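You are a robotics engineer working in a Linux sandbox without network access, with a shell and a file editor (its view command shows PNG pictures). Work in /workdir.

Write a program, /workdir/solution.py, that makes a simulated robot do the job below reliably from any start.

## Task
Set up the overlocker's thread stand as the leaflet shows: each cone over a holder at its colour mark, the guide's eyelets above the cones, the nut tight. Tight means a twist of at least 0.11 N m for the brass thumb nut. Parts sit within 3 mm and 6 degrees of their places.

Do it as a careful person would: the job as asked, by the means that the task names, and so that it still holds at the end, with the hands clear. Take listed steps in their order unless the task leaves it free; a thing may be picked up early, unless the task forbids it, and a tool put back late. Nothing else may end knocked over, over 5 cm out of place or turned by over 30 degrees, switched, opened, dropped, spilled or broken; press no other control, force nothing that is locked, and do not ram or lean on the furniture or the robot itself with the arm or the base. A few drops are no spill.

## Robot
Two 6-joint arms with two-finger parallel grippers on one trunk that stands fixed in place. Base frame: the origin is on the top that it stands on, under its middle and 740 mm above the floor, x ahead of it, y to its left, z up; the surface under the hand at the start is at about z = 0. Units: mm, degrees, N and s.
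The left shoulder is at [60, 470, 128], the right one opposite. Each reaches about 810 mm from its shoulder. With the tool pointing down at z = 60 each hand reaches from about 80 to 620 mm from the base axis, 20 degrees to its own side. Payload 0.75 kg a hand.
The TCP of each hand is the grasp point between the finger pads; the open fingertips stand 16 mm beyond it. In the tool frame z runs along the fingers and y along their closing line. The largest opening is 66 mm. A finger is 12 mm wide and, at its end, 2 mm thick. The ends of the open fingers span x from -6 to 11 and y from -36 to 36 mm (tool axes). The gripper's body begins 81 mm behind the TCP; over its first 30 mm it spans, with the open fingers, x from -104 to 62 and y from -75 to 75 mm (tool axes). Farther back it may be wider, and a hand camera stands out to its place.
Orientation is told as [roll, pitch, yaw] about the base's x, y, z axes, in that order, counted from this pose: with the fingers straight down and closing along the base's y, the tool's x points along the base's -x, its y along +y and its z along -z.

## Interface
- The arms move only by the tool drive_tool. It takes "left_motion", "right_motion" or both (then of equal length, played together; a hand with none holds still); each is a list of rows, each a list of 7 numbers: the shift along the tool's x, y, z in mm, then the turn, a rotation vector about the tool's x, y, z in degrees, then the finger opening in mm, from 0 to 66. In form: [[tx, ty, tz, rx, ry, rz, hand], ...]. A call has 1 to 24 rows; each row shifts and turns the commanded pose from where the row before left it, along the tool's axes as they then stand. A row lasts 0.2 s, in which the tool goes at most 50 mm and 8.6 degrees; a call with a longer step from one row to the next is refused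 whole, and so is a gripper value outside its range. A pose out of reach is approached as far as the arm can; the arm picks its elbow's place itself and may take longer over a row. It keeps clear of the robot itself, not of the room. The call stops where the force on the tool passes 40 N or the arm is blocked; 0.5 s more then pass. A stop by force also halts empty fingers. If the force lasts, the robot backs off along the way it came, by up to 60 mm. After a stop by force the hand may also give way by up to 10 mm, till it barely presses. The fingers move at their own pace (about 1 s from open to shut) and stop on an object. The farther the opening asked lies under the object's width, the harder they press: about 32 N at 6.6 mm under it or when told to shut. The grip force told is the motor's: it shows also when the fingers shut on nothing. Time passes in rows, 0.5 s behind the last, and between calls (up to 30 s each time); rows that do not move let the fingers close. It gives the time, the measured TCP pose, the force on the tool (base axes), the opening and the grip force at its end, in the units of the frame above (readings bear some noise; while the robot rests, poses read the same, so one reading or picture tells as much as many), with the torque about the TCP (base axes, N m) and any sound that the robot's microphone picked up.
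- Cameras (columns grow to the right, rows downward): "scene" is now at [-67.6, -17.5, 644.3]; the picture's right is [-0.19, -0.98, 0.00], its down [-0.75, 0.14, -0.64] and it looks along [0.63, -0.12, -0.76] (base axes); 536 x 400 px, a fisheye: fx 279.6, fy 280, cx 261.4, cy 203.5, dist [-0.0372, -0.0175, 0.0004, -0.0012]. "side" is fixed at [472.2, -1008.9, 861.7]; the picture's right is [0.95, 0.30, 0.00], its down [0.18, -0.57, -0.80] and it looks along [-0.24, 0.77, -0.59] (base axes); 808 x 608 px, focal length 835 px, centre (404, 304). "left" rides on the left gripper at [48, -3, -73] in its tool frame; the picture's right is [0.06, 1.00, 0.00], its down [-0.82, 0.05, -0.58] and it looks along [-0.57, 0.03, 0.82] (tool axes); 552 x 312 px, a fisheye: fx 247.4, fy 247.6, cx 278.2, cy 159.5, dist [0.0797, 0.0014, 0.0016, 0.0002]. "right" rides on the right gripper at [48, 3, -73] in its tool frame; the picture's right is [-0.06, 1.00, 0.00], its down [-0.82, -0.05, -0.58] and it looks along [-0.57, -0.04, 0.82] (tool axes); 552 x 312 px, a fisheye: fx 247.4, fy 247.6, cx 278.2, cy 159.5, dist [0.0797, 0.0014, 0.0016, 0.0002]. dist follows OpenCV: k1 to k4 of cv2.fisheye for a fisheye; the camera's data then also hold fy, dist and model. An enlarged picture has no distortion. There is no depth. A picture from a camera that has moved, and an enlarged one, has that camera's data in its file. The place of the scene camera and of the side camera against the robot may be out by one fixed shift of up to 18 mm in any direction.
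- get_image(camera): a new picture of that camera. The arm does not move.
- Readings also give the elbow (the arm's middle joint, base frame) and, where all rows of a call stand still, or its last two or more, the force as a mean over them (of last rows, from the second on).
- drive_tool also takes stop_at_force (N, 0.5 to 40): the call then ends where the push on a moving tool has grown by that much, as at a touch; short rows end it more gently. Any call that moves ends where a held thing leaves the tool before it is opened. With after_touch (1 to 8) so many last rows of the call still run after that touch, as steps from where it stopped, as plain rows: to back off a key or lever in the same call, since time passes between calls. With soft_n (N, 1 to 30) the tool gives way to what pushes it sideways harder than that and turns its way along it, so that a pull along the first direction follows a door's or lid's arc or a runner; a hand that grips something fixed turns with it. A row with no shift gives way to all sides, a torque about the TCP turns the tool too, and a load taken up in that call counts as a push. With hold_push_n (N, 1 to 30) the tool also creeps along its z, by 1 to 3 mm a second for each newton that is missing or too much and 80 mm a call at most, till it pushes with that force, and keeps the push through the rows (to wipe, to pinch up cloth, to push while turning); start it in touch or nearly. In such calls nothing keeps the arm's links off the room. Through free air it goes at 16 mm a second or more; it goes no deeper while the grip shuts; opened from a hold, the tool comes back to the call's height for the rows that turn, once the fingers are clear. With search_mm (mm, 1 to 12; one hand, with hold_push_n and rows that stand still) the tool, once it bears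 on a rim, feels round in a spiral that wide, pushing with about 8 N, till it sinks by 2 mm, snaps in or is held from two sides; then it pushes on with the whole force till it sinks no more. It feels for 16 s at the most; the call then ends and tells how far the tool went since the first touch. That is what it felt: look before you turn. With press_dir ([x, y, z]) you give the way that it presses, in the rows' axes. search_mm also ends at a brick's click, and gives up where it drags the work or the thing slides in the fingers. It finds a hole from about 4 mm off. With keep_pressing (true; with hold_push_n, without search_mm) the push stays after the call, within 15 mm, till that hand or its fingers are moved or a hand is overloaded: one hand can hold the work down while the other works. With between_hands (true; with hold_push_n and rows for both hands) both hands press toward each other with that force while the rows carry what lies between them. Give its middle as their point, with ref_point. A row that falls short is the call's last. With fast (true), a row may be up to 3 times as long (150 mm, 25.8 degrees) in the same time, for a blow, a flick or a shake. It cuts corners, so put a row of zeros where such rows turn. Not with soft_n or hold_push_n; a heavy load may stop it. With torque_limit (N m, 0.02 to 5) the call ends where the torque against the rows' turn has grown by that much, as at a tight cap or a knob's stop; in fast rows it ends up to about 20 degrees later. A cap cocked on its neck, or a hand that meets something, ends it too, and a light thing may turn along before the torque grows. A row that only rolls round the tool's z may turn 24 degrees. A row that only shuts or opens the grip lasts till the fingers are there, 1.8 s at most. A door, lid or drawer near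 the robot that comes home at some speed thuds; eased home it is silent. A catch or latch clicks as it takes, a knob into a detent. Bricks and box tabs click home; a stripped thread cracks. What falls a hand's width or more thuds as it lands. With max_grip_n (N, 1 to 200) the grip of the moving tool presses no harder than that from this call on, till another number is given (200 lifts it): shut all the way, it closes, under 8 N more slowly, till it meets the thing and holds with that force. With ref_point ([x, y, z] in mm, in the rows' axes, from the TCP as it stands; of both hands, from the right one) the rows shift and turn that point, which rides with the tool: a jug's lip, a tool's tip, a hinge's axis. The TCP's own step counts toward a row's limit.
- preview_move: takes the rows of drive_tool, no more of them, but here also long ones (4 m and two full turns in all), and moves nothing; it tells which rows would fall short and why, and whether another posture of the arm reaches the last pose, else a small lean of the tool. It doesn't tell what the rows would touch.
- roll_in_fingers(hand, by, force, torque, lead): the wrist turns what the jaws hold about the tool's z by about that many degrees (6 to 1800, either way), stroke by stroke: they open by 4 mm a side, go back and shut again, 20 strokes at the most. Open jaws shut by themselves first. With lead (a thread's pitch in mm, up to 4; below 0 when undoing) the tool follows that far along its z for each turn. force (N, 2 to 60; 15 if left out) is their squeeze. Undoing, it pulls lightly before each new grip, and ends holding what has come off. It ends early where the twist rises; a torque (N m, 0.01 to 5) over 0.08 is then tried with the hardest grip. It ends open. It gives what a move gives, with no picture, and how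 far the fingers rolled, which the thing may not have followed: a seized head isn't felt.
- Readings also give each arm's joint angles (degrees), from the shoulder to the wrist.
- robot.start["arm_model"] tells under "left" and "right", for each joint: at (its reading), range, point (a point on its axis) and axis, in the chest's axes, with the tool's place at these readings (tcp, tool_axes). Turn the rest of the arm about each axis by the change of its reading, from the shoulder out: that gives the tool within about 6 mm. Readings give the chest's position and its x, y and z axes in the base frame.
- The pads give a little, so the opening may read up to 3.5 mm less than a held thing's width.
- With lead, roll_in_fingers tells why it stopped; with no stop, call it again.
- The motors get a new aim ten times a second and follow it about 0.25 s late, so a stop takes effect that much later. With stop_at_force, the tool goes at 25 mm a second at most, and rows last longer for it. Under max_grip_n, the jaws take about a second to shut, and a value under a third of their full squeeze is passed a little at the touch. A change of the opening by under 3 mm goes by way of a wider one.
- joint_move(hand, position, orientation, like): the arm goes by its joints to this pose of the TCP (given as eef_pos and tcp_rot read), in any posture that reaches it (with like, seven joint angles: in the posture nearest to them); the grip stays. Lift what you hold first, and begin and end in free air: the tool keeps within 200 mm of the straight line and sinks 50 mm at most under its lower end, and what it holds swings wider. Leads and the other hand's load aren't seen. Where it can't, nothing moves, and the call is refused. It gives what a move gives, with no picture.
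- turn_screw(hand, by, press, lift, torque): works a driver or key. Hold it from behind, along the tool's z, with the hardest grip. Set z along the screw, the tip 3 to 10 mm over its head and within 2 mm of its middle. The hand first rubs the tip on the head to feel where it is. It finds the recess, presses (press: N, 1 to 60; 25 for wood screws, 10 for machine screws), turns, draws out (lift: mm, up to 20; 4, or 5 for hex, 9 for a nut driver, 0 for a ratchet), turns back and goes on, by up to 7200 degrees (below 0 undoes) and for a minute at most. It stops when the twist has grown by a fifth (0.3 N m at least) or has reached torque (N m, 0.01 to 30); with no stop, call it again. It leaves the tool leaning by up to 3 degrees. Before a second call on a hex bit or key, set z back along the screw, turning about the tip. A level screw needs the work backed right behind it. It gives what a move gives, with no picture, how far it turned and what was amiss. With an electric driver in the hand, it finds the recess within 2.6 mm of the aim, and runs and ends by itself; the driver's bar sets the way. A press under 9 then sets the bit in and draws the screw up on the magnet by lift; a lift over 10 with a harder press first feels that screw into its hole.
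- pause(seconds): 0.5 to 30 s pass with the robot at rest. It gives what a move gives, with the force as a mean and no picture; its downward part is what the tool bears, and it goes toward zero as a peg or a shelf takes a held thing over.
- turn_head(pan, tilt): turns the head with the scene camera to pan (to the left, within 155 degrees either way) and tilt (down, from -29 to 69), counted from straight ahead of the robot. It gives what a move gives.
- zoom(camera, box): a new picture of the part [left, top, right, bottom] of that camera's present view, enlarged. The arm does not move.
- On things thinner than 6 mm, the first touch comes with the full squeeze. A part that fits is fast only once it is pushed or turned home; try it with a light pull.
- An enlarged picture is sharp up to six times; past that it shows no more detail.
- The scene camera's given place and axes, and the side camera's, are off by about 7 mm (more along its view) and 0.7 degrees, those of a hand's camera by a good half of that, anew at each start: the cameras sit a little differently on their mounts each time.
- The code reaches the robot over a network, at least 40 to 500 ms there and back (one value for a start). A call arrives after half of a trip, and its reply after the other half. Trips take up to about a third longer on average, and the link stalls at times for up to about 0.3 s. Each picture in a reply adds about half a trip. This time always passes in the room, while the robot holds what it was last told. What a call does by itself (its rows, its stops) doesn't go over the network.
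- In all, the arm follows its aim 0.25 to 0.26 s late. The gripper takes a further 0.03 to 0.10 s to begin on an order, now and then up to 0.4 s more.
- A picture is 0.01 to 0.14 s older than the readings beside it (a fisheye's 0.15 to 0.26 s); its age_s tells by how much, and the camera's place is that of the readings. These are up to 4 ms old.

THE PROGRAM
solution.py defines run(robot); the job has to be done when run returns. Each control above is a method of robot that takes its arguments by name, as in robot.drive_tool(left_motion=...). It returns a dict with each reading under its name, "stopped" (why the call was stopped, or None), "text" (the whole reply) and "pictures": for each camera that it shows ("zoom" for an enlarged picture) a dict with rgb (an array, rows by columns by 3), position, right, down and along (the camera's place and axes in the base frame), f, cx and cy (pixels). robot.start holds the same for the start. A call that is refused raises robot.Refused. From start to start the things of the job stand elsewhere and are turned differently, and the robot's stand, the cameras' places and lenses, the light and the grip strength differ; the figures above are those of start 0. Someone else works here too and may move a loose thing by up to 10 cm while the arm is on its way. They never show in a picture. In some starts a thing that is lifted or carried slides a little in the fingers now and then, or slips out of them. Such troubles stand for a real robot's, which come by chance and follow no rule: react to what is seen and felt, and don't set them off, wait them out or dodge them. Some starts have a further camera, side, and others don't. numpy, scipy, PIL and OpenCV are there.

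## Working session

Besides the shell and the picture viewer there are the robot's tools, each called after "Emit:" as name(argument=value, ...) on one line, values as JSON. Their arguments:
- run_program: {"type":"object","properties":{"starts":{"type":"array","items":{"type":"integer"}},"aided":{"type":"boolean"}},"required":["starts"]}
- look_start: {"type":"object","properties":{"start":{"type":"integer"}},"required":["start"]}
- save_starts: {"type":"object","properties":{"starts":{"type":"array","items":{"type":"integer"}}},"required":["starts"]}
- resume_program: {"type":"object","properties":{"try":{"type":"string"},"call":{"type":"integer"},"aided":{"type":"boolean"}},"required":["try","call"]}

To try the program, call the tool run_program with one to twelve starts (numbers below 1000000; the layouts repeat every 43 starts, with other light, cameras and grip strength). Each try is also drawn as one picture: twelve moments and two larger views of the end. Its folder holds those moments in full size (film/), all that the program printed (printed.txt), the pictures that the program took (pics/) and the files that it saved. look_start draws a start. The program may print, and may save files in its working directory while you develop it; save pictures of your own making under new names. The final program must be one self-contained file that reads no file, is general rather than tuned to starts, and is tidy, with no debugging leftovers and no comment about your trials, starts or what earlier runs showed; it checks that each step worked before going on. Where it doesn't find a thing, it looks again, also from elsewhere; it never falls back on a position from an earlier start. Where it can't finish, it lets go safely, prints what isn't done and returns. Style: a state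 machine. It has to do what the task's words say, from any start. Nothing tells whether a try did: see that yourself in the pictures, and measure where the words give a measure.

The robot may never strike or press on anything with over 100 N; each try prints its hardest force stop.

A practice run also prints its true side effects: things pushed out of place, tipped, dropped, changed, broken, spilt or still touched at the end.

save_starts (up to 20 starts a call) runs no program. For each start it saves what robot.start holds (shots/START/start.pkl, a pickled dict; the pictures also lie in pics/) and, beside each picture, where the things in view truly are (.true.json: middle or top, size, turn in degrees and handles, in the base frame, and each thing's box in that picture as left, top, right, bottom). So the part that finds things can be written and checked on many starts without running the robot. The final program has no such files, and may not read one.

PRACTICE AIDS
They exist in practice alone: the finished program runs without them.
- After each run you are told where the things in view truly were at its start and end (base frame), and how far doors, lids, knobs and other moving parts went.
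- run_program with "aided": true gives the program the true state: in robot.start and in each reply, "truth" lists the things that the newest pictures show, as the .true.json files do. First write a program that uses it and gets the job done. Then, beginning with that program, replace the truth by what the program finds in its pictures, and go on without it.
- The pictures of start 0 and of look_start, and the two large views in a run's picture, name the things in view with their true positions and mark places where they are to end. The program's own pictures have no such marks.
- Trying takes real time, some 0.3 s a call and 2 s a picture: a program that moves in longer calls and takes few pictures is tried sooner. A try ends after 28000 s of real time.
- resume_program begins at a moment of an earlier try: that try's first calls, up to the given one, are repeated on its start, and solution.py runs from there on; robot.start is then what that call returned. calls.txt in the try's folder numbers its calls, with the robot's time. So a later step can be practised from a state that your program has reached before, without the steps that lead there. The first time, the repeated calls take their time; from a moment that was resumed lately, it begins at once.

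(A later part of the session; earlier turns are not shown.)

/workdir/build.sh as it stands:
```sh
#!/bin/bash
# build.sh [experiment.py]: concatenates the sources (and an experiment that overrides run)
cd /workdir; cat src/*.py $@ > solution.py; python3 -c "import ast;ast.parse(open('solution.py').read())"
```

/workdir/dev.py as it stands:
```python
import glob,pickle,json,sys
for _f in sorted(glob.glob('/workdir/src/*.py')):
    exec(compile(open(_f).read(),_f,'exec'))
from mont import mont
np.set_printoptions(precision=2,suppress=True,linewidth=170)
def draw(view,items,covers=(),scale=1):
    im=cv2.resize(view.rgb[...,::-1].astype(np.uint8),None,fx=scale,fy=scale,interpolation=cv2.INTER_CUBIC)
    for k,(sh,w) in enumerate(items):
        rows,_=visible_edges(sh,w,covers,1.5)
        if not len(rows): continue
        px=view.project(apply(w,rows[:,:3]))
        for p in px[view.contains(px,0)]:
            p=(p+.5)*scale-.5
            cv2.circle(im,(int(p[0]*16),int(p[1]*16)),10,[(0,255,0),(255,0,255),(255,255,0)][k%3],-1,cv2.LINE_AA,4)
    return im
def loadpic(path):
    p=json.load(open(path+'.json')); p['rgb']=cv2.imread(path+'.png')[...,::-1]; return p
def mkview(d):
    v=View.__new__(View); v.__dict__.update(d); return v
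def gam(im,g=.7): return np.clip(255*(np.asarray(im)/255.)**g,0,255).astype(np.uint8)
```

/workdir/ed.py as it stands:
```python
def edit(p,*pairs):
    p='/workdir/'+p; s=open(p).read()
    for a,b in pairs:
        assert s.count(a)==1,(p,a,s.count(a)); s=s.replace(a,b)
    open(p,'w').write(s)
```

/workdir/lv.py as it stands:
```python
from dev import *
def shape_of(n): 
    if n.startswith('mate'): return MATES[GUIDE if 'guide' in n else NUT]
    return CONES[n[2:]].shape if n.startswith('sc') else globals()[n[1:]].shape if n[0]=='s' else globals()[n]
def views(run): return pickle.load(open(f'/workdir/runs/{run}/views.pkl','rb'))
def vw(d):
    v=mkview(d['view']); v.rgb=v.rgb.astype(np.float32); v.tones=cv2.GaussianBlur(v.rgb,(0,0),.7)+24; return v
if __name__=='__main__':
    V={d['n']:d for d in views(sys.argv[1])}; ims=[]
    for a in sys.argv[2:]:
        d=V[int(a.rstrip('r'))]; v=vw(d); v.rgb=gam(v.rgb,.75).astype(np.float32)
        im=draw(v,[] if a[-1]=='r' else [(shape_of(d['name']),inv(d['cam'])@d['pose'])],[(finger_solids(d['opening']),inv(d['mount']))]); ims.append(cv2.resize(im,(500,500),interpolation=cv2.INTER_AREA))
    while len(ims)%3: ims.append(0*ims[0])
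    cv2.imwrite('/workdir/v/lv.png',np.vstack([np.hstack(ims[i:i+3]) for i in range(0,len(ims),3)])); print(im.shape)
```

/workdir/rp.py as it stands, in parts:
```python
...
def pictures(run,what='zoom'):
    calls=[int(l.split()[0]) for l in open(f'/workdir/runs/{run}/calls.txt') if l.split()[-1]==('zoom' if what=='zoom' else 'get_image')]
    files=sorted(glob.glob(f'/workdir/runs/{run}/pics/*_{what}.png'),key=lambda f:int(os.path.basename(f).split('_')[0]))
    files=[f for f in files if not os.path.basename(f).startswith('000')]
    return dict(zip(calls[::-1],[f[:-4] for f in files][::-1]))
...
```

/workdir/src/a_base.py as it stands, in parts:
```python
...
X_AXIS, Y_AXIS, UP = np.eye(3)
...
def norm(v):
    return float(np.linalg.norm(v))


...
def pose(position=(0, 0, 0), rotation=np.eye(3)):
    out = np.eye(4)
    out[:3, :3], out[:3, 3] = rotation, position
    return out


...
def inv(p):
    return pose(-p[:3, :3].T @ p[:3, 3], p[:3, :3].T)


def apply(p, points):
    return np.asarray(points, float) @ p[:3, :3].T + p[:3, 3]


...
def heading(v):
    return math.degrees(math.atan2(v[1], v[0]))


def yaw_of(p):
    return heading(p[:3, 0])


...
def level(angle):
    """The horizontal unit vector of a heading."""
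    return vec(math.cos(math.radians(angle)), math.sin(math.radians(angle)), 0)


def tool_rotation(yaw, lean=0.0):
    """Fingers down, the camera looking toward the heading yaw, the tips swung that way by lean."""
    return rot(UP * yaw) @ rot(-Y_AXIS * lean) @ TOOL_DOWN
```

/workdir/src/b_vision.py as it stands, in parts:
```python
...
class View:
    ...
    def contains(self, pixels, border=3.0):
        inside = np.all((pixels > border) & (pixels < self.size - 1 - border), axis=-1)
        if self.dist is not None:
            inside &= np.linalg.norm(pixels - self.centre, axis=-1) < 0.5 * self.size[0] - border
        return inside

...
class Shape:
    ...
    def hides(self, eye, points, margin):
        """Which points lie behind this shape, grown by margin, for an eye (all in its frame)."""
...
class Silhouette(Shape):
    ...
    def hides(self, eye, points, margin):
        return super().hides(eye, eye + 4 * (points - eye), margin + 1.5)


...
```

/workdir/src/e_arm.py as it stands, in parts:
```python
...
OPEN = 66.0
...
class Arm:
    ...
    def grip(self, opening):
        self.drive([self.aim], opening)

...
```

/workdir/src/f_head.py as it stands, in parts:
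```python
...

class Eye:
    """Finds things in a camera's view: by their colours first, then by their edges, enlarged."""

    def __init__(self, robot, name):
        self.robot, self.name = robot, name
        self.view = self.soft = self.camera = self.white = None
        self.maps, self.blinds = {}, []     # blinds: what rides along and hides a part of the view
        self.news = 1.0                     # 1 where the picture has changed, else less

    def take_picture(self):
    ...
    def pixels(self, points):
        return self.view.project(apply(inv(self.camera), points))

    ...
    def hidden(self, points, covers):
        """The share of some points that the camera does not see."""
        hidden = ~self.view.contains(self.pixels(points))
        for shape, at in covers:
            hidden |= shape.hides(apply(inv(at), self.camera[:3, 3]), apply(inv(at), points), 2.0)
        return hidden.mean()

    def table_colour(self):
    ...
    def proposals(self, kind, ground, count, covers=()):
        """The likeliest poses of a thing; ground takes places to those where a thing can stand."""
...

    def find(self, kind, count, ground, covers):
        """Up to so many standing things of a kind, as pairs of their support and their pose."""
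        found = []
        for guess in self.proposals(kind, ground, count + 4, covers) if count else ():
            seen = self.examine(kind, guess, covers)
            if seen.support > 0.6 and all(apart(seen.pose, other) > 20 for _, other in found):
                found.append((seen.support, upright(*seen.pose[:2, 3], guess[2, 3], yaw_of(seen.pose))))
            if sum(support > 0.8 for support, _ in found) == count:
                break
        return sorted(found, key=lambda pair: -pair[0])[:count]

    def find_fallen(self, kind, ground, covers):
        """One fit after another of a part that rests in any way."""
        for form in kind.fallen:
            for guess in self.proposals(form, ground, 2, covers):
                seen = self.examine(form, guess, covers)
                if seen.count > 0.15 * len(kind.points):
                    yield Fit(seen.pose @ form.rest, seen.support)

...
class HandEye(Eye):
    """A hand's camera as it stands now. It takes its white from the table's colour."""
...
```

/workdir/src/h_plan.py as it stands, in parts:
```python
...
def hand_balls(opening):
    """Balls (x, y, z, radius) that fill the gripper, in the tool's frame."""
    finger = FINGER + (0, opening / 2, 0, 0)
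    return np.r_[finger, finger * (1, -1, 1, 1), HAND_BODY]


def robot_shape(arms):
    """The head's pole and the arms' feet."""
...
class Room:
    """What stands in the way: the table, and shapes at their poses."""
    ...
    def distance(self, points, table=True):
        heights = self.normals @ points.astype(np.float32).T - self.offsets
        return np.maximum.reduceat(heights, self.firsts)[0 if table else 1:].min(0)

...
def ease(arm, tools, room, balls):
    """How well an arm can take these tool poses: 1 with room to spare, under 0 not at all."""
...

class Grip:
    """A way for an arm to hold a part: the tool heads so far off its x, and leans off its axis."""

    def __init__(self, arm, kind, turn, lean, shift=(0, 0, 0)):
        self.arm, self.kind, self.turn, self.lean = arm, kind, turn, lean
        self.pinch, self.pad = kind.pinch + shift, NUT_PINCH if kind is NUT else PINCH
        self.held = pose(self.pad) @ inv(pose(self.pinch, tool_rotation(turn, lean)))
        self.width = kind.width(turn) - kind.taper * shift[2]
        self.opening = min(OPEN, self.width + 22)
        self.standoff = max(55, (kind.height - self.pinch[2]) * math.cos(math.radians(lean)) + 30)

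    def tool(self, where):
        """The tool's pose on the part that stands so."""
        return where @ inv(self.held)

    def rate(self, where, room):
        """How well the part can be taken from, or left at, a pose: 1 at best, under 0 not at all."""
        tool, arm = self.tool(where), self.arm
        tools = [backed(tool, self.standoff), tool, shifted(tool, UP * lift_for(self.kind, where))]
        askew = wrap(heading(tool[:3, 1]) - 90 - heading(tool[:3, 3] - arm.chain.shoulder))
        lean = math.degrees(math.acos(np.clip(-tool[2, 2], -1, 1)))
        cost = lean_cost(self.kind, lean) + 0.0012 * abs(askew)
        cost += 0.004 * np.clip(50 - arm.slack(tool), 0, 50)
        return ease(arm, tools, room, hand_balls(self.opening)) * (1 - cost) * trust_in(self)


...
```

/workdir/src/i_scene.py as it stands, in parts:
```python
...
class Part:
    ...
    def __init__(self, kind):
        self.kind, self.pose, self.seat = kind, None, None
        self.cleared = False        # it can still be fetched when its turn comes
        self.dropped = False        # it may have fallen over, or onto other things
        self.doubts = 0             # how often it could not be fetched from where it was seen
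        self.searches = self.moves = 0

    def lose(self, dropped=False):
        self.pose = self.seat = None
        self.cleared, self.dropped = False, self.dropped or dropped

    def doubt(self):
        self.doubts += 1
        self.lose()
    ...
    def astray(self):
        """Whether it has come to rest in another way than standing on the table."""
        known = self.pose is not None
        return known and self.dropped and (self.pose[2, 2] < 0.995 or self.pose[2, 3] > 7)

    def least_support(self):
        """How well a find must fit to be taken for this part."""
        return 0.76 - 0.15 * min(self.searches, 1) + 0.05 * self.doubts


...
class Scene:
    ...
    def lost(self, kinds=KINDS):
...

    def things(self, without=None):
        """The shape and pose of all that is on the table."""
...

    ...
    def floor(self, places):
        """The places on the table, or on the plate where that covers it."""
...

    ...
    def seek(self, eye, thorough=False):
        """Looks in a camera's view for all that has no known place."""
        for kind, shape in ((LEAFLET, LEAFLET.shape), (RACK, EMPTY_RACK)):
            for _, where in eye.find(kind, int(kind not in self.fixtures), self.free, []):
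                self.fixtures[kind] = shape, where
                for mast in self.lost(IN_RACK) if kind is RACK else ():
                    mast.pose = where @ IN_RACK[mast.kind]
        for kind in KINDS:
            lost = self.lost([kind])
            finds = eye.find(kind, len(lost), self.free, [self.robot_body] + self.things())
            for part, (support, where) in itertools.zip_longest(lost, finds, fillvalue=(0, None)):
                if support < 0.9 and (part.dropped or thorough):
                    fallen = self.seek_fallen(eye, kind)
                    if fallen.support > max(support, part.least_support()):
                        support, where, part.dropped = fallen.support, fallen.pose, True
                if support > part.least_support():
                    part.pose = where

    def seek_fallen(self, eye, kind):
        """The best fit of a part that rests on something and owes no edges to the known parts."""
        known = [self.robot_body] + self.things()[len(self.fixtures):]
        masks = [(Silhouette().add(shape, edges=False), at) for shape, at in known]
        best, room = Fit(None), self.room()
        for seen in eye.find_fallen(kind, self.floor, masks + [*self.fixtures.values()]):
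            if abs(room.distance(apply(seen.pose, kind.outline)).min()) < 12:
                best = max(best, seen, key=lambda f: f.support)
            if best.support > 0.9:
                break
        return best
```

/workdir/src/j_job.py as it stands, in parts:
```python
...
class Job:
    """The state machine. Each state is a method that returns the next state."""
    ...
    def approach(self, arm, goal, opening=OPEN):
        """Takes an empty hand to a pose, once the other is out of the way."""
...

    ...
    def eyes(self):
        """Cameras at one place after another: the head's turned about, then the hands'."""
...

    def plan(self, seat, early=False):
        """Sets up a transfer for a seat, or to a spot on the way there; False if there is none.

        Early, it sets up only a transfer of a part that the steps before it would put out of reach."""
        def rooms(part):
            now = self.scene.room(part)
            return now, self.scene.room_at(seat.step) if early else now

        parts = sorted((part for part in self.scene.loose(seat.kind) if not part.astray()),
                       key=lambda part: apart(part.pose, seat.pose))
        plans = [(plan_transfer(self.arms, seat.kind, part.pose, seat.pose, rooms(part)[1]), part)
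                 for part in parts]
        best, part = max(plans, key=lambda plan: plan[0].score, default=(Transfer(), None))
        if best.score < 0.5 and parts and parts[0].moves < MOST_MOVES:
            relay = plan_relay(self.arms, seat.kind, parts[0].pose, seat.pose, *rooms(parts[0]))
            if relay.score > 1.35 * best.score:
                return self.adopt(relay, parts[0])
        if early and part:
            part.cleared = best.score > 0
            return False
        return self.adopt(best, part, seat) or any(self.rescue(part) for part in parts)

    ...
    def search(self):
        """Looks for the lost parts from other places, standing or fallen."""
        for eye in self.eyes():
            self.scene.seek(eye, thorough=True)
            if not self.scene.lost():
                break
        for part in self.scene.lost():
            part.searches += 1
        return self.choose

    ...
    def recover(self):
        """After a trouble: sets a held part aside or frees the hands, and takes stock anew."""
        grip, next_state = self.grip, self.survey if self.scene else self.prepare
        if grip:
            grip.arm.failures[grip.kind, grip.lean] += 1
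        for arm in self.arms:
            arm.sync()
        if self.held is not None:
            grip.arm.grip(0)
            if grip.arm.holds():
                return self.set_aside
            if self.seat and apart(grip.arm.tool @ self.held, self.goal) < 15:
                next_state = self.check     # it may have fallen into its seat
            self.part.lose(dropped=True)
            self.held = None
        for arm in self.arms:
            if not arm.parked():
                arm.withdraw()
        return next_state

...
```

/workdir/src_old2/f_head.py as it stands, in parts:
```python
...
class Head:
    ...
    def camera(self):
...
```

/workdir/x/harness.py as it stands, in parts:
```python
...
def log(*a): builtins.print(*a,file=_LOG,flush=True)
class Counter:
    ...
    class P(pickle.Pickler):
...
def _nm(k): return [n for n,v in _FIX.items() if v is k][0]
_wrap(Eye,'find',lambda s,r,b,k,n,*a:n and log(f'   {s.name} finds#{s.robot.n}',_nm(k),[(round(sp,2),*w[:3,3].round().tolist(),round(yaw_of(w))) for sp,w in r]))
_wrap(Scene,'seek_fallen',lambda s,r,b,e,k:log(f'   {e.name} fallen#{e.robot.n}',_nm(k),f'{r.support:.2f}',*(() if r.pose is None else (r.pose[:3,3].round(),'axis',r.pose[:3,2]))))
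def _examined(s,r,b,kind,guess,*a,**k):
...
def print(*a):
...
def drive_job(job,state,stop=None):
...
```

```bash
cd /workdir && for s in 26 46 24 49; do echo == $s; grep -E "PRINT|fallen|RELAY|DROP|search|Trace" runs/036_start$s/log.txt | cut -c1-150 | tail -32; tail -2 runs/036_start$s/log.txt | cut -c1-150; done | head -150; grep -h -B12 "left the tool.*one$" runs/0*/log.txt | grep -E "fetch [A-Za-z]+ (left|right)|PRINT .*left the tool" | cut -c1-110
```

```text
== 26
DROP holder share 0.67 [246. 261. 113.]
PRINT carry: the holder is not in the fingers
DROP teal cone share 0.89 [199.  20. 106.]
PRINT carry: the teal cone is not in the fingers
DROP lower mast share 0.05 [350. 323.  37.]
PRINT carry: the lower mast is not in the fingers
   scene fallen#450 LOWER 0.40 [196. -10.  62.] axis [-0.   -0.05  1.  ]
#450 t665 r1085 search
   scene fallen#481 LOWER 0.66 [236. -34.  62.] axis [-0.48  0.02  0.87]
   scene fallen#512 LOWER 0.51 [283. -50.  13.] axis [-0.93  0.37  0.03]
   scene fallen#543 LOWER 0.49 [190. -22.  55.] axis [-0.    0.06  1.  ]
   scene fallen#574 LOWER 0.00
   left fallen#600 LOWER 0.92 [62.  7. 64.] axis [0.31 0.72 0.63]
#600 t968 r1994 fetch LOWER left lean -27 turn 180 from [62.  7. 64.] to [120.  75.   0.] RELAY axis [0.31 0.72 0.63] -> [0. 0. 1.] pinch [ 0.  0. 75.
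#604 t996 r2006 fetch LOWER left lean -27 turn 180 from [55. -3. 64.] to [ 95. 100.   0.] RELAY axis [0.29 0.75 0.59] -> [0. 0. 1.] pinch [ 0.  0. 75.
#610 t1004 r2022 fetch LOWER left lean -18 turn 180 from [ 43. -17.  67.] to [95. 75.  0.] RELAY axis [0.27 0.77 0.58] -> [0. 0. 1.] pinch [ 0.  0. 75
#614 t1009 r2032 fetch LOWER left lean -27 turn 180 from [ 33. -24.  64.] to [120.  75.   0.] RELAY axis [0.29 0.77 0.57] -> [0. 0. 1.] pinch [ 0.  0.
#620 t1016 r2042 fetch LOWER left lean 18 turn 0 from [ 20. -45.  70.] to [  70. -100.    0.] RELAY axis [0.26 0.79 0.55] -> [0. 0. 1.] pinch [ 0.  0.
PRINT fetch: the lower mast is not where it was
   scene fallen#663 LOWER 0.81 [240. -33.  62.] axis [-0.41  0.02  0.91]
#663 t1043 r2329 search
   scene fallen#694 LOWER 0.80 [238. -33.  65.] axis [-0.41  0.02  0.91]
   scene fallen#725 LOWER 0.59 [222.  -8.  20.] axis [-0.13  0.04  0.99]
   scene fallen#756 LOWER 0.60 [ 182. -111.   11.] axis [-0.37  0.14  0.92]
   scene fallen#787 LOWER 0.00
   left fallen#820 LOWER 0.00
   left fallen#853 LOWER 0.89 [454.  96.  23.] axis [-0.05  0.96 -0.27]
PRINT end t1432 calls 853 seated 8 troubles {'carry': 3, 'fetch': 1}
#853 t1432 r3345 choose
PRINT end t1432 calls 853 seated 8 troubles {'carry': 3, 'fetch': 1}
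== 46
#200 t361 r434 fetch NUT left lean 0 turn -49 from [260. 123.   0.] to [345.  50.   0.] RELAY axis [0. 0. 1.] -> [0. 0. 1.] pinch [0.  0.  9.5]
PRINT fetch: stopped in row 6 (right hand): the held thing left the tool; the commanded pose is now the measured one
DROP black cone share 0.81 [ 126. -146.  110.]
PRINT carry: the black cone is not in the fingers
PRINT check: the black cone is not where it was put
   scene fallen#408 cblack 0.66 [-28. 418.  63.] axis [-0.89  0.18 -0.42]
#408 t696 r984 search
   scene fallen#429 cblack 0.60 [ 136. -160.   41.] axis [-0.58  0.52  0.62]
   scene fallen#450 cblack 0.34 [-82. 422.   8.] axis [-0.36 -0.25  0.9 ]
   scene fallen#471 cblack 0.61 [ -37. -376.   70.] axis [-0.81 -0.39 -0.44]
   scene fallen#492 cblack 0.65 [ 137. -159.   40.] axis [-0.58  0.52  0.62]
   left fallen#515 cblack 0.00
   left fallen#538 cblack 0.00
   left fallen#561 cblack 0.69 [124. -79.  37.] axis [-0.08 -0.96  0.26]
   left fallen#584 cblack 0.00
   right fallen#608 cblack 0.00
   right fallen#631 cblack 0.00
   right fallen#654 cblack 0.00
   right fallen#677 cblack 0.00
#677 t1118 r2137 search
   scene fallen#695 cblack 0.97 [ 134. -159.   44.] axis [-0.54  0.48  0.69]
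#695 t1143 r2271 fetch cblack right lean 36 turn 345 from [ 134. -159.   44.] to [ 295. -400.    0.] RELAY axis [-0.54  0.48  0.69] -> [0. 0. 1.] pinc
DROP red cone share 0.78 [ 184. -211.  111.]
PRINT carry: the red cone is not in the fingers
PRINT check: the red cone is not where it was put
   scene fallen#795 cred 0.96 [ 167. -233.   28.] axis [-0.43 -0.9  -0.08]
#795 t1344 r2545 fetch cred right lean 99 turn 345 from [ 167. -233.   28.] to [ 116. -307.   30.] RELAY axis [-0.43 -0.9  -0.08] -> [ 0.99  0.12 -0.0
#821 t1405 r2635 fetch cred right lean -63 turn 150 from [ 116. -307.   30.] to [ 145. -325.    0.] RELAY axis [ 0.99  0.12 -0.09] -> [0. 0. 1.] pinch
DROP upper mast share 0.07 [287. 220.  37.]
PRINT carry: the upper mast is not in the fingers
   scene fallen#990 UPPER 0.83 [289. 223.   2.] axis [-0.02 -0.02  1.  ]
PRINT end t1673 calls 990 seated 9 troubles {'fetch': 1, 'carry': 3, 'check': 2}
#990 t1673 r3184 choose
PRINT end t1673 calls 990 seated 9 troubles {'fetch': 1, 'carry': 3, 'check': 2}
== 24
DROP holder share 0.71 [289. -82. 109.]
PRINT carry: the holder is not in the fingers
DROP holder share 0.06 [422. 348.  31.]
PRINT carry: the holder is not in the fingers
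#259 t452 r503 fetch NUT left lean 4 turn -51 from [484.  78.   0.] to [170. -50.   0.] RELAY axis [0. 0. 1.] -> [0. 0. 1.] pinch [0.  0.  9.5]
DROP teal cone share 0.04 [ 212. -320.   32.]
PRINT carry: the teal cone is not in the fingers
DROP red cone share 0.68 [ 356. -295.  110.]
PRINT carry: the red cone is not in the fingers
PRINT check: the red cone is not where it was put
   scene fallen#495 cred 0.97 [ 397. -335.   27.] axis [ 0.   -1.   -0.09]
#495 t833 r1100 fetch cred right lean -54 turn 180 from [ 397. -335.   27.] to [ 420. -350.    0.] RELAY axis [ 0.   -1.   -0.09] -> [0. 0. 1.] pinch 
PRINT carry: stopped in row 8 (right hand): the held thing left the tool; the commanded pose is now the measured one
   scene fallen#536 cred 0.88 [ 423. -272.   28.] axis [-0.13 -0.99 -0.09]
#536 t891 r1252 fetch cred right lean -54 turn 180 from [ 423. -272.   28.] to [ 295. -325.    0.] RELAY axis [-0.13 -0.99 -0.09] -> [0. 0. 1.] pinch 
#596 t1030 r1385 fetch LOWER left lean 0 turn 270 from [446. 232.   4.] to [195.  25.   0.] RELAY axis [0. 0. 1.] -> [0. 0. 1.] pinch [ 0.  0. 75.]
DROP nut share 0.79 [278. -69. 232.]
PRINT carry: the nut is not in the fingers
PRINT check: the nut is not where it was put
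   scene fallen#785 NUT 0.86 [196.  42.   9.] axis [0.8  0.6  0.04]
#785 t1366 r1907 fetch NUT left lean 90 turn 0 from [196.  42.   9.] to [144.  81.  11.] RELAY axis [0.8  0.6  0.04] -> [ 0.21 -0.98  0.  ] pinch [0. 
#811 t1436 r1983 fetch NUT right lean -36 turn 180 from [144.  81.  11.] to [120. -25.   0.] RELAY axis [ 0.21 -0.98  0.  ] -> [0. 0. 1.] pinch [0. 0.
PRINT check: the nut is not all the way down
PRINT end t2341 calls 1195 seated 12 troubles {'carry': 6, 'check': 3}
#1195 t2341 r3251 straighten
PRINT end t2341 calls 1195 seated 12 troubles {'carry': 6, 'check': 3}
== 49
#225 t312 r455 fetch HOLDER left lean 63 turn 15 from [203. 271.  22.] to [220. 250.   0.] RELAY axis [-0.11 -0.98 -0.17] -> [0. 0. 1.] pinch [ 0.  0.
DROP teal cone share 0.26 [  95. -229.   61.]
PRINT carry: the teal cone is not in the fingers
   scene fallen#349 cteal 1.00 [  74. -226.   27.] axis [ 0.37  0.92 -0.08]
#349 t532 r740 fetch cteal right lean 54 turn 0 from [  74. -226.   27.] to [  70. -225.    0.] RELAY axis [ 0.37  0.92 -0.08] -> [0. 0. 1.] pinch [ 0
PRINT fetch: the teal cone is not where it was
#394 t607 r859 search
   scene fallen#403 cteal 1.00 [  57. -236.   30.] axis [ 0.76  0.64 -0.09]
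#403 t611 r886 fetch cteal right lean -54 turn 165 from [  57. -236.   30.] to [  70. -225.    0.] RELAY axis [ 0.76  0.64 -0.09] -> [0. 0. 1.] pinch 
PRINT carry: stopped in row 10 (right hand): the held thing left the tool; the commanded pose is now the measured one
   scene fallen#461 cteal 1.00 [  80. -207.   28.] axis [-1.   -0.05 -0.07]
#461 t706 r1056 fetch cteal right lean 54 turn 0 from [  80. -207.   28.] to [  70. -200.    0.] RELAY axis [-1.   -0.05 -0.07] -> [0. 0. 1.] pinch [ 
DROP black cone share 0.09 [ 206. -453.   32.]
PRINT carry: the black cone is not in the fingers
DROP red cone share 0.68 [ 217. -245.  111.]
PRINT carry: the red cone is not in the fingers
PRINT check: the red cone is not where it was put
   scene fallen#628 cred 0.99 [ 282. -292.   29.] axis [ 0.97  0.21 -0.09]
#628 t957 r1396 fetch cred right lean 54 turn 0 from [ 282. -292.   29.] to [ 270. -300.    0.] RELAY axis [ 0.97  0.21 -0.09] -> [0. 0. 1.] pinch [ 0
DROP upper mast share 0.76 [315.  45. 159.]
PRINT carry: the upper mast is not in the fingers
PRINT check: the upper mast is not where it was put
   scene fallen#764 UPPER 0.92 [327.  48.  11.] axis [-0.52  0.85  0.04]
#764 t1163 r1779 fetch UPPER right lean 108 turn 270 from [327.  48.  11.] to [ 127. -287.    9.] RELAY axis [-0.52  0.85  0.04] -> [-0.66  0.76  0.  
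#791 t1240 r1883 fetch UPPER right lean 54 turn 270 from [ 127. -287.    9.] to [ 195. -275.   -0.] RELAY axis [-0.66  0.76  0.  ] -> [0. 0. 1.] pinch
PRINT carry: stopped in row 8 (right hand): the held thing left the tool; the commanded pose is now the measured one
   scene fallen#887 GUIDE 0.85 [381. -83.  -0.] axis [0. 0. 1.]
DROP nut share 0.16 [354. 141.  39.]
PRINT carry: the nut is not in the fingers
PRINT fetch: the nut is not in the fingers
#980 t1572 r2479 fetch NUT left lean 0 turn -66 from [356. 143.   0.] to [345.   0.   0.] RELAY axis [0. 0. 1.] -> [0. 0. 1.] pinch [0.  0.  9.5]
PRINT end t1921 calls 1145 seated 12 troubles {'carry': 8, 'check': 3, 'fetch': 2}
#1145 t1921 r3021 straighten
PRINT end t1921 calls 1145 seated 12 troubles {'carry': 8, 'check': 3, 'fetch': 2}
PRINT insert: stopped in row 5 (right hand): the held thing left the tool; the commanded pose is now the measu
#286 t409 r475 fetch cteal right lean 0 turn 162 from [ 168. -276.    0.] to [ 297. -116.   16.] 
PRINT fetch: stopped in row 6 (right hand): the held thing left the tool; the commanded pose is now the measur
#367 t653 r667 fetch cred right lean 0 turn 98 from [ 195. -306.    0.] to [ 187. -175.   16.] 
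PRINT carry: stopped in row 10 (right hand): the held thing left the tool; the commanded pose is now the measu
#231 t357 r415 fetch cyellow right lean 0 turn 33 from [ 500. -545.    0.] to [300. -36.  16.] 
PRINT fetch: stopped in row 6 (right hand): the held thing left the tool; the commanded pose is now the measur
#495 t768 r825 fetch GUIDE right lean 0 turn 90 from [ 482. -221.    0.] to [ 359. -153.  176.] 
PRINT carry: stopped in row 1 (right hand): the held thing left the tool; the commanded pose is now the measur
#287 t472 r521 fetch cteal right lean 0 turn 87 from [205. -86.   0.] to [306. -10.  16.] 
PRINT carry: stopped in row 10 (right hand): the held thing left the tool; the commanded pose is now the measu
#570 t824 r897 fetch GUIDE right lean 10 turn 90 from [464. -87.   0.] to [347. -54. 176.] 
PRINT carry: stopped in row 13 (right hand): the held thing left the tool; the commanded pose is now the measu
#289 t504 r538 fetch cblack right lean 10 turn 86 from [ 209. -379.    0.] to [294.  16.  16.] 
PRINT carry: stopped in row 10 (right hand): the held thing left the tool; the commanded pose is now the measu
#495 t833 r1100 fetch cred right lean -54 turn 180 from [ 397. -335.   27.] to [ 420. -350.    0.] RELAY axis 
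PRINT carry: stopped in row 8 (right hand): the held thing left the tool; the commanded pose is now the measur
#405 t564 r804 fetch cblack right lean 0 turn 42 from [ 369. -508.    0.] to [ 307. -142.   16.] 
PRINT fetch: stopped in row 6 (right hand): the held thing left the tool; the commanded pose is now the measur
#427 t593 r843 fetch cblack right lean 0 turn 43 from [ 373. -505.    0.] to [ 307. -142.   16.] 
PRINT carry: stopped in row 15 (right hand): the held thing left the tool; the commanded pose is now the measu
#522 t741 r1087 fetch cred right lean 0 turn 68 from [ 305. -354.    0.] to [ 307. -220.   16.] 
PRINT fetch: stopped in row 6 (right hand): the held thing left the tool; the commanded pose is now the measur
#334 t604 r749 fetch cblack right lean 0 turn 125 from [  94. -323.    0.] to [140. -83.  16.] 
PRINT fetch: stopped in row 6 (right hand): the held thing left the tool; the commanded pose is now the measur
#432 t671 r975 fetch cteal right lean 10 turn 115 from [  70. -225.    0.] to [204.  -7.  16.] 
PRINT carry: stopped in row 10 (right hand): the held thing left the tool; the commanded pose is now the measu
#852 t1351 r2043 fetch GUIDE right lean 0 turn 90 from [382. -85.   0.] to [264. -45. 176.] 
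PRINT carry: stopped in row 8 (right hand): the held thing left the tool; the commanded pose is now the measur
```

```bash
cd /workdir && cat > t62.py <<'E'
from rp import *
from lv import views,shape_of
run='036_start1'; P=pictures(run)
V=[d for d in views(run) if 'eye' in d and 270<d['n']<=332]
for d in V: print(d['n'],d['name'],round(d['support'],2),d['guess'][:3,3].round(),round(yaw_of(d['guess'])),d['pose'][:3,3].round())
ims=[cv2.resize(cv2.imread(P[n]+'.png'),(400,400)) for n in (279,280,300,321,322,334) if n in P]
while len(ims)%3: ims.append(0*ims[0])
cv2.imwrite('v/t62.png',np.vstack([np.hstack(ims[i:i+3]) for i in range(0,len(ims),3)]))
E
python3 t62.py
```

```text
271 sLOWER 0.91 [436. 333.   4.] 0 [437. 333.   4.]
272 scyellow 0.38 [ 430. -365.    0.] -36 [ 441. -367.    0.]
273 scyellow 0.34 [ 455. -405.    0.] -38 [ 455. -392.   -0.]
274 scyellow 0.32 [ 385. -345.    0.] -37 [ 386. -345.    0.]
275 scyellow 0.24 [405. 100.   0.] 12 [404.  84.  -0.]
276 scyellow 0.23 [410. 180.   0.] 20 [391. 188.  -0.]
277 scyellow_lying0 0.37 [ 425. -360.    0.] -36 [ 414. -367.  -11.]
278 scyellow_lying0 0.4 [ 455. -400.    0.] -37 [ 401. -341.   48.]
279 scyellow_lying1 0.57 [ 445. -385.    0.] -50 [ 389. -372.   25.]
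280 scyellow_lying1 0.5 [ 410. -350.    0.] 140 [ 374. -334.   49.]
281 scyellow_lying2 0.52 [ 425. -365.    0.] 150 [ 421. -363.   10.]
282 scyellow_lying2 0.48 [ 450. -405.    0.] -70 [ 435. -391.  -16.]
283 scyellow_lying3 0.75 [ 450. -390.    0.] -60 [ 392. -354.   37.]
284 scyellow_lying3 0.5 [ 415. -355.    0.] -40 [ 405. -352.   -2.]
285 scyellow_lying4 0.52 [ 400. -350.    0.] 160 [ 353. -321.   37.]
286 scyellow_lying4 0.56 [ 440. -375.    0.] 110 [ 418. -353.   -3.]
287 scyellow_lying5 0.4 [ 415. -350.    0.] 110 [ 387. -353.   -2.]
288 scyellow_lying5 0.41 [ 440. -390.    0.] -60 [ 434. -375.   -2.]
289 scyellow_lying6 0.6 [ 410. -355.    0.] -20 [ 383. -317.   43.]
290 scyellow_lying6 0.58 [ 440. -395.    0.] -40 [ 395. -349.   44.]
293 scyellow 0.38 [ 430. -365.    0.] -36 [ 441. -367.    0.]
294 scyellow 0.35 [ 455. -405.    0.] -38 [ 453. -391.   -0.]
295 scyellow 0.34 [ 385. -345.    0.] -37 [ 383. -351.   -0.]
296 scyellow 0.21 [410. 180.   0.] 20 [391. 188.  -0.]
297 scyellow 0.23 [405. 100.   0.] 12 [398.  84.   0.]
298 scyellow_lying0 0.37 [ 425. -360.    0.] -36 [ 404. -359.    2.]
299 scyellow_lying0 0.43 [ 455. -400.    0.] -37 [ 455. -386.  -17.]
300 scyellow_lying1 0.61 [ 445. -385.    0.] -50 [ 424. -399.  -15.]
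301 scyellow_lying1 0.52 [ 410. -350.    0.] 150 [ 397. -367.   -2.]
302 scyellow_lying2 0.48 [ 425. -370.    0.] 140 [ 425. -376.    0.]
303 scyellow_lying2 0.56 [ 450. -410.    0.] -90 [ 427. -387.    4.]
304 scyellow_lying3 0.73 [ 450. -390.    0.] -60 [ 389. -356.   39.]
305 scyellow_lying3 0.5 [ 415. -355.    0.] -40 [ 413. -352.   -2.]
306 scyellow_lying4 0.55 [ 435. -365.    0.] 110 [ 400. -349.   15.]
307 scyellow_lying4 0.62 [ 395. -340.    0.] 150 [ 418. -352.  -14.]
308 scyellow_lying5 0.42 [ 415. -350.    0.] 110 [ 372. -328.   14.]
309 scyellow_lying5 0.41 [ 440. -390.    0.] -60 [ 436. -374.   -5.]
310 scyellow_lying6 0.73 [ 410. -355.    0.] -20 [ 386. -328.   25.]
311 scyellow_lying6 0.57 [ 440. -395.    0.] -40 [ 389. -346.   53.]
314 scyellow 0.51 [ 430. -370.    0.] -39 [ 418. -370.   -0.]
315 scyellow 0.53 [ 460. -410.    0.] -40 [ 453. -394.   -0.]
316 scyellow 0.47 [ 390. -345.    0.] -40 [ 383. -338.   -0.]
317 scyellow 0.22 [410. 180.   0.] 14 [392. 192.  -0.]
318 scyellow 0.22 [405. 100.   0.] 5 [399.  83.  -0.]
319 scyellow_lying0 0.54 [ 425. -360.    0.] -39 [ 402. -357.    0.]
320 scyellow_lying0 0.56 [ 450. -400.    0.] -40 [ 421. -346.   41.]
321 scyellow_lying1 0.72 [ 450. -390.    0.] -50 [ 429. -406.  -14.]
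322 scyellow_lying1 0.67 [ 415. -355.    0.] 140 [ 377. -335.   45.]
323 scyellow_lying2 0.71 [ 430. -365.    0.] 150 [ 431. -372.    1.]
324 scyellow_lying2 0.61 [ 455. -405.    0.] -60 [ 470. -408.  -14.]
325 scyellow_lying3 0.83 [ 450. -390.    0.] -60 [ 406. -357.   24.]
326 scyellow_lying3 0.76 [ 415. -355.    0.] -40 [ 383. -336.   40.]
327 scyellow_lying4 0.67 [ 405. -350.    0.] 130 [ 373. -358.    0.]
328 scyellow_lying4 0.63 [ 435. -390.    0.] 140 [ 429. -364.   -3.]
329 scyellow_lying5 0.56 [ 415. -355.    0.] 130 [ 371. -329.   27.]
330 scyellow_lying5 0.56 [ 440. -395.    0.] -70 [ 439. -373.   -7.]
331 scyellow_lying6 0.9 [ 410. -355.    0.] -20 [ 383. -321.   35.]
332 scyellow_lying6 0.78 [ 440. -395.    0.] -40 [ 407. -349.   31.]
```

View /workdir/v/t62.png

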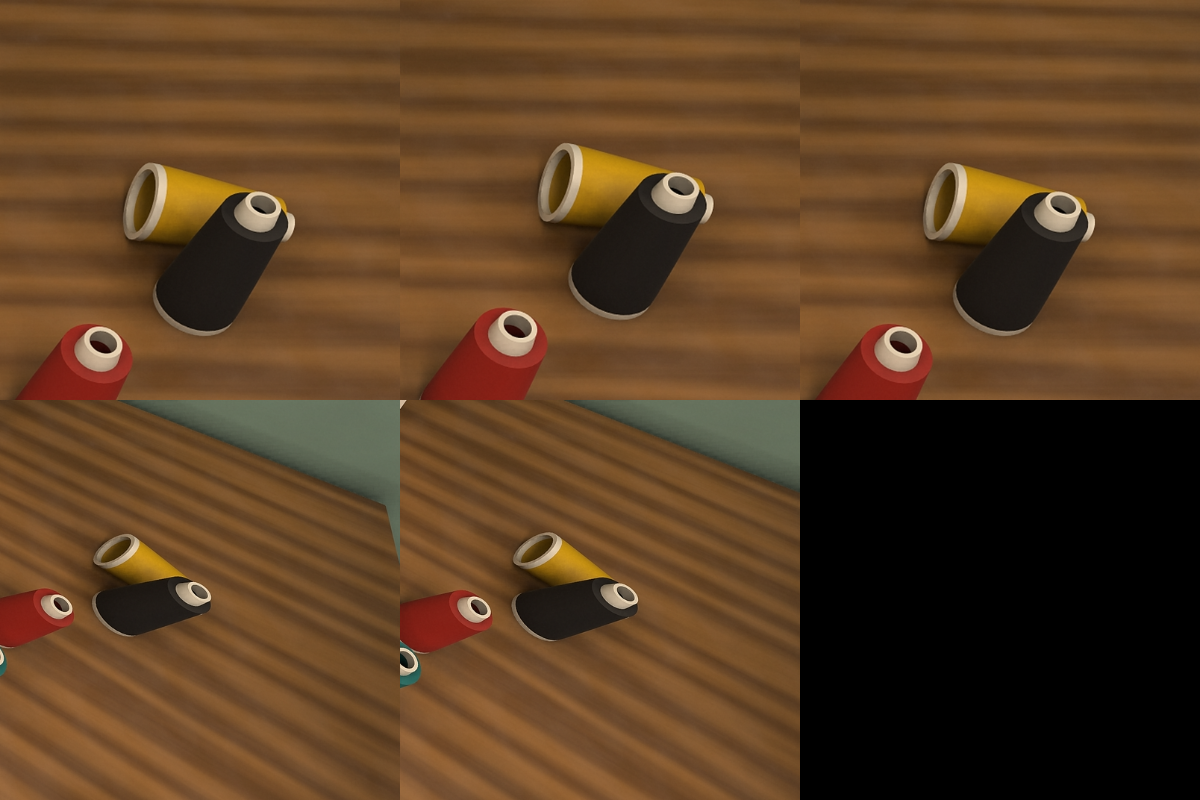

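```bash
cd /workdir && rm -rf src_old5 && cp -r src src_old5 && python3 - <<'E'
from ed import edit
edit('src/f_head.py',
('''class Eye:
    """Finds things''','''def covered(eye, points, covers):
    """Which points lie behind one of some shapes at their poses."""
    return np.any([shape.hides(apply(inv(at), eye), apply(inv(at), points), 2.0)
                   for shape, at in covers], axis=0)


class Eye:
    """Finds things'''),
('''        hidden = ~self.view.contains(self.pixels(points))
        for shape, at in covers:
            hidden |= shape.hides(apply(inv(at), self.camera[:3, 3]), apply(inv(at), points), 2.0)
        return hidden.mean()
''','''        outside = ~self.view.contains(self.pixels(points))
        return np.mean(outside | covered(self.camera[:3, 3], points, covers))
'''),
('''    def find(self, kind, count, ground, covers):
        """Up to so many standing things of a kind, as pairs of their support and their pose."""
        found = []
        for guess in self.proposals(kind, ground, count + 4, covers) if count else ():
''','''    def find(self, kind, count, ground, covers, guesses=()):
        """Up to so many standing things of a kind, as pairs of their support and their pose."""
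        found = []
        for guess in [*self.proposals(kind, ground, count + 4, covers), *guesses] if count else ():
'''),
('''    def find_fallen(self, kind, ground, covers):
        """One fit after another of a part that rests in any way."""
        for form in kind.fallen:
''','''    def find_fallen(self, kind, forms, ground, covers):
        """One fit after another of a part that rests in one of some ways."""
        for form in forms:
'''))
edit('src/i_scene.py',
('''        self.searches = self.moves = 0

    def lose(self, dropped=False):
        self.pose = self.seat = None
''','''        self.searches = self.moves = 0
        self.last, self.traces = None, []   # where it last stood, and poses near which it may be

    def lose(self, dropped=False):
        if self.pose is not None:
            self.last, self.traces = None if self.astray() else self.pose, [self.pose]
        self.pose = self.seat = None
'''),
('''            finds = eye.find(kind, len(lost), self.free, [self.robot_body] + self.things())
''','''            finds = eye.find(kind, len(lost), self.free, [self.robot_body] + self.things(),
                             [part.last for part in lost if part.last is not None])
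'''),
('''                    fallen = self.seek_fallen(eye, kind)
                    if fallen.support > max(support, part.least_support()):
                        support, where, part.dropped = fallen.support, fallen.pose, True
''','''                    fallen = self.seek_fallen(eye, kind, kind.fallen[:2], self.floor)
                    if fallen.support > max(support, part.least_support() + 0.12):
                        support, where, part.dropped = fallen.support, fallen.pose, True
                    elif fallen.support > 0.25:
                        part.traces.append(fallen.pose)
'''),
('''    def seek_fallen(self, eye, kind):
''','''    def seek_near(self, eye, part, place):
        """Looks in a view from close by for a part that rests in any way near a place."""
        def ground(places):
            return self.floor(places[np.linalg.norm((places - place)[:, :2], axis=1) < 150])

        seen = self.seek_fallen(eye, part.kind, part.kind.fallen, ground)
        if seen.support > part.least_support():
            part.dropped = True
            part.place(seen.pose)

    def seek_fallen(self, eye, kind, forms, ground):
'''),
('''        for seen in eye.find_fallen(kind, self.floor, masks + [*self.fixtures.values()]):
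            if abs(room.distance(apply(seen.pose, kind.outline)).min()) < 12:
                best = max(best, seen, key=lambda f: f.support)
            if best.support > 0.9:
                break
''','''        for seen in eye.find_fallen(kind, forms, ground, masks + [*self.fixtures.values()]):
            gap = abs(room.distance(apply(seen.pose, kind.outline)).min())
            seen.support *= np.interp(gap, (5, 20), (1, 0.6))
            best = max(best, seen, key=lambda f: f.support)
            if best.support > 0.93:
                break
'''))
edit('src/h_plan.py',
('''class Grip:
''','''def views_of(arms, place, things):
    """Arms with poses from which their cameras look down on a place, the clearest first."""
    room, ring = Room(things), place + [40 * level(a) for a in range(0, 360, 30)]
    views = []
    for arm, askew in itertools.product(arms, (0, 50, -50, 100, -100)):
        for lean in (-20, -5, 10, 25):
            turn = tool_rotation(heading(place - arm.chain.shoulder) + askew, lean) @ arm.mount[:3, :3]
            eye = place - 290 * turn[:, 2]
            tool = pose(eye, turn) @ inv(arm.mount)
            if ease(arm, [tool], room, hand_balls(OPEN)) > 0.7:
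                cost = covered(eye, ring, things).mean() + 0.006 * lean + 0.001 * abs(askew)
                views.append((cost, arm, tool))
                break
    return [view[1:] for view in sorted(views, key=lambda view: view[0])]


class Grip:
'''))
edit('src/j_job.py',
('''    def plan(self, seat, early=False):
''','''    def follow_traces(self, part, visited):
        """Takes a hand's camera to each place where a lost part may be, the latest first."""
        for trace in part.traces[::-1]:
            place = apply(trace, part.kind.height / 2 * UP) * (1, 1, 0) + 20 * UP
            if part.pose is None and all(norm(place - other) > 60 for other in visited):
                visited.append(place)
                views = views_of(self.arms, place, [self.scene.robot_body] + self.scene.things())
                if views:
                    arm, tool = views[(part.searches + part.doubts) % len(views)]
                    self.approach(arm, tool)
                    self.scene.seek_near(HandEye(arm, self.head), part, place)

    def plan(self, seat, early=False):
'''),
('''        """Looks for the lost parts from other places, standing or fallen."""
        for eye in self.eyes():
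            self.scene.seek(eye, thorough=True)
''','''        """Looks for the lost parts from other places, and closely where there is a trace of them."""
        visited = collections.defaultdict(list)
        for eye in self.eyes():
            self.scene.seek(eye, thorough=True)
            for part in self.scene.lost():
                self.follow_traces(part, visited[part])
'''),
('''            self.part.lose(dropped=True)
            self.held = None
''','''            self.part.lose(dropped=True)
            self.part.traces.append(grip.arm.tool @ self.held)
            self.held = None
'''))
edit('x/harness.py',("lambda s,r,b,e,k:log(f'   {e.name} fallen#{e.robot.n}',_nm(k),","lambda s,r,b,e,k,fs,g:log(f'   {e.name} fallen#{e.robot.n}',_nm(k),len(fs),"))
E
sed -n 1,40p src/i_scene.py >/dev/null; grep -n "def check" -A16 src/j_job.py | head -30; ls runs/036_start1/ck | sort -n | tr '\n' ' '
```

```text
396:    def check(self):
397-        """Looks whether the part is in its seat, from the hand and then from the head."""
398-        part, seat, height = self.part, self.seat, self.goal[2, 3]
399-        on_masts = part.kind in MATES       # these may be left leaning
400-        near = self.measure(self.grip.arm, part, self.goal, 14 if on_masts else 6, 6)
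401-        part.pose = self.goal if near is None else near
402-        self.overlook()
403-        seen = self.head.examine(part.kind, upright(*part.pose[:2, 3], height, yaw_of(self.goal)),
404-                                 self.scene.things(part), sigma=(8, 8, 0.3, 0.2, 0.2, 4))
405-        if seen.support < 0.75 and near is None:
406-            part.lose(dropped=True)
407-            raise Trouble(f"the {part.kind.name} is not where it was put")
408-        if abs(part.pose[2, 3] - height) > 3.5:
409-            raise Trouble(f"the {part.kind.name} is not all the way down")
410-        best = near if seen.support < 0.75 else seen.pose
411-        part.pose = upright(*best[:2, 3], height, yaw_of(best))
412-        off = apart(part.pose, seat.pose)
--
481:    def check_nut(self):
482-        """Looks whether the tight nut bears on the guide."""
483-        down = self.scene.part_of(GUIDE).pose @ pose(GUIDE_TOP * UP)
484-        sight = Sight(self.grip.arm, apply(down, grown(8 * UP, 22)))
485-        seen = sight.find(NUT.shape, down, (0.3, 0.3, 4, 0.3, 0.3, 1),
486-                          down @ twists(grid((1, 1), (1, 1), (6, 0.5))))
487-        if seen.support > 0.6 and (seen.pose - down)[2, 3] > 2:
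488-            self.tight = False
489-            raise Trouble("the nut sticks above the guide")
490-        return self.choose
491-
492-    def recover(self):
66.pkl 78.pkl 103.pkl 111.pkl 124.pkl 136.pkl 148.pkl 166.pkl 174.pkl 185.pkl 203.pkl 210.pkl 221.pkl 238.pkl 245.pkl 260.pkl 290.pkl 332.pkl 338.pkl 365.pkl 406.pkl 412.pkl 439.pkl 480.pkl 486.pkl 513.pkl 738.pkl 780.pkl 
```

```bash
cd /workdir && cat > x/fixbody.py <<'E'

_begin=begin
def run(robot):
    CTX['views']=True
    job,state=_begin(robot); job.scene.robot_body=(robot_shape(job.arms),np.eye(4))
    for p in job.scene.parts: p.__dict__.setdefault('last',None); p.__dict__.setdefault('traces',[])
    part=job.part; _rel=Job.release
    def release(s):
        r=_rel(s); CTX['stop']=s.part is part and s.goal[2,2]>.99; return r
    Job.release=release
    drive_job(job,state)
E
./build.sh x/harness.py x/fixbody.py; echo /workdir/runs/036_start1/ck/260.pkl > resume.txt
```

```text
(no output)
```

Emit:
resume_program(try="036_start1", call=260)

```text
start 1: the program ran to its end; ended at 635 s after 116 calls; force stops 0; side effects: none; picture: runs/037_start1/film.png
truly, at the start (base frame, mm): white cone holder middle [99.0, 261.0, 20.0], turned 93.0 degrees; white cone holder middle [198.0, 223.0, 20.0], turned -167.0 degrees; white cone holder middle [320.0, 272.0, 20.0], turned -85.0 degrees; white cone holder middle [240.0, 372.0, 20.0], turned -118.0 degrees; yellow thread cone middle [454.0, -283.0, 55.0], turned 62.0 degrees; teal thread cone middle [167.0, -191.0, 55.0], turned 147.0 degrees; black thread cone middle [369.0, -370.0, 55.0], turned -81.0 degrees; red thread cone middle [264.0, -243.0, 55.0], turned -79.0 degrees; silver lower mast middle [440.0, 335.0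, 59.0], turned -90.0 degrees; black upper mast middle [440.0, 265.0, 53.0], turned -90.0 degrees; grey thread guide middle [452.0, -13.0, 7.0], turned -95.0 degrees; brass thumb nut middle [432.0, 188.0, 6.0], turned 20.0 degrees
truly, at the end (base frame, mm): white cone holder middle [295.0, 117.0, 36.0], turned 117.0 degrees; white cone holder middle [295.0, -39.0, 36.0], turned -151.0 degrees; white cone holder middle [295.0, -118.0, 36.0], turned -116.0 degrees; white cone holder middle [295.0, 40.0, 36.0], turned -150.0 degrees; yellow thread cone middle [444.0, -322.0, 24.0], turned 45.0 degrees; teal thread cone middle [167.0, -191.0, 55.0], turned 147.0 degrees; black thread cone middle [369.0, -370.0, 55.0], turned -81.0 degrees; red thread cone middle [264.0, -243.0, 55.0], turned -79.0 degrees; silver lower mast middle [440.0, 335.0, 59.0], turned -90.0 degrees; black upper mast middle [440.0, 265.0, 53.0], turned -90.0 degrees; grey thread guide middle [452.0, -13.0, 7.0], turned -95.0 degrees; brass thumb nut middle [432.0, 188.0, 6.0], turned 20.0 degrees
#317 align: zero-size array to reduction operation minimum which has no identity
#323 align: zero-size array to reduction operation minimum which has no identity
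#329 align: zero-size array to reduction operation minimum which has no identity
#335 align: zero-size array to reduction operation minimum which has no identity
#341 align: zero-size array to reduction operation minimum which has no identity
#347 align: zero-size array to reduction operation minimum which has no identity
#364 survey: the right arm falls short
#368 recover: the right arm falls short
#372 recover: the right arm falls short
#376 recover: the right arm falls short
#376 end t635 calls 376 seated 4 troubles {'align': 6, 'survey': 1, 'recover': 3}
```

```bash
cd /workdir && cut -c1-190 runs/037_start1/log.txt | grep -v -E "move#|creep|lower" | head -70
```

```text
#260 t0 r0 recover
#267 t472 r8 survey
#270 t478 r14 take_stock
   scene finds#277 cyellow []
   scene fallen#281 cyellow 2 0.33 [ 410. -363.   -7.] axis [-0.01 -0.01  1.  ]
#281 t478 r38 choose
#281 t478 r38 search
   scene finds#289 cyellow []
   scene fallen#293 cyellow 2 0.38 [ 407. -362.    0.] axis [-0.05  0.04  1.  ]
   right fallen#300 cyellow 7 0.98 [ 443. -341.   28.] axis [-0.16 -0.98 -0.08]
#300 t510 r74 choose
#300 t510 r76 fetch cyellow right lean 54 turn 0 from [ 443. -341.   28.] to [ 445. -275.    0.] RELAY axis [-0.16 -0.98 -0.08] -> [0. 0. 1.] pinch [ 0.  0. 84.]
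   find#305 scyellow 0.89 n168 [-2.14  2.29  0.29 -0.21  1.13 -4.33]
#313 t539 r98 carry
#315 t550 r112 align
   find#317 scyellow 0.99 n125 [-0.23  0.63 -0.34  0.53  0.03 -0.01]
PRINT align: zero-size array to reduction operation minimum which has no identity
#317 t552 r115 recover
#320 t556 r119 set_aside
#320 t556 r119 carry
#321 t558 r121 align
   find#323 scyellow 0.98 n124 [ 0.23  0.22  0.17  0.03 -0.02 -0.01]
PRINT align: zero-size array to reduction operation minimum which has no identity
#323 t560 r124 recover
#326 t564 r128 set_aside
#326 t564 r128 carry
#327 t566 r130 align
   find#329 scyellow 0.99 n125 [-0.1  -0.18 -0.16 -0.02 -0.01 -0.  ]
PRINT align: zero-size array to reduction operation minimum which has no identity
#329 t568 r134 recover
#332 t571 r137 set_aside
#332 t571 r138 carry
#333 t573 r140 align
   find#335 scyellow 0.98 n124 [ 0.15  0.36  0.35  0.06  0.   -0.01]
PRINT align: zero-size array to reduction operation minimum which has no identity
#335 t575 r143 recover
#338 t579 r146 set_aside
#338 t579 r146 carry
#339 t580 r148 align
   find#341 scyellow 1.00 n126 [-0.09 -0.28 -0.16 -0.05 -0.   -0.01]
PRINT align: zero-size array to reduction operation minimum which has no identity
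#341 t582 r152 recover
#344 t586 r155 set_aside
#344 t586 r156 carry
#345 t588 r158 align
   find#347 scyellow 0.98 n124 [ 0.11  0.27  0.2   0.04  0.02 -0.01]
PRINT align: zero-size array to reduction operation minimum which has no identity
#347 t590 r161 recover
#350 t594 r164 set_aside
#350 t594 r164 carry
#352 t602 r174 align
   find#354 scyellow 0.98 n124 [ 0.58  0.05 -0.17  0.05 -0.12 -0.02]
   stand True [-0.91 -0.35  0.67 -0.12 -0.1   0.08]
#356 t606 r180 set_down
#358 t611 r184 release
#362 t618 r190 survey
   !! 363 drive_tool None ['right hand out of reach, approached as far as the arm can: row 5 (row 5: joint 5 at its end (1 is at the shoulder); short by 5.0 mm and 1.0 degrees)']
PRINT survey: the right arm falls short
#364 t621 r192 recover
   !! 367 drive_tool None ['right hand out of reach, approached as far as the arm can: row 2 (row 2: joint 5 at its end (1 is at the shoulder); short by 6.0 mm and 0.0 degrees)']
PRINT recover: the right arm falls short
#368 t626 r195 recover
   !! 371 drive_tool None ['right hand out of reach, approached as far as the arm can: row 2 (row 2: joint 5 at its end (1 is at the shoulder); short by 7.0 mm and 0.0 degrees)']
PRINT recover: the right arm falls short
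#372 t630 r197 recover
   !! 375 drive_tool None ['right hand out of reach, approached as far as the arm can: row 2 (row 2: joint 5 at its end (1 is at the shoulder); short by 8.0 mm and 0.0 degrees)']
PRINT recover: the right arm falls short
#376 t635 r199 recover
PRINT end t635 calls 376 seated 4 troubles {'align': 6, 'survey': 1, 'recover': 3}
```

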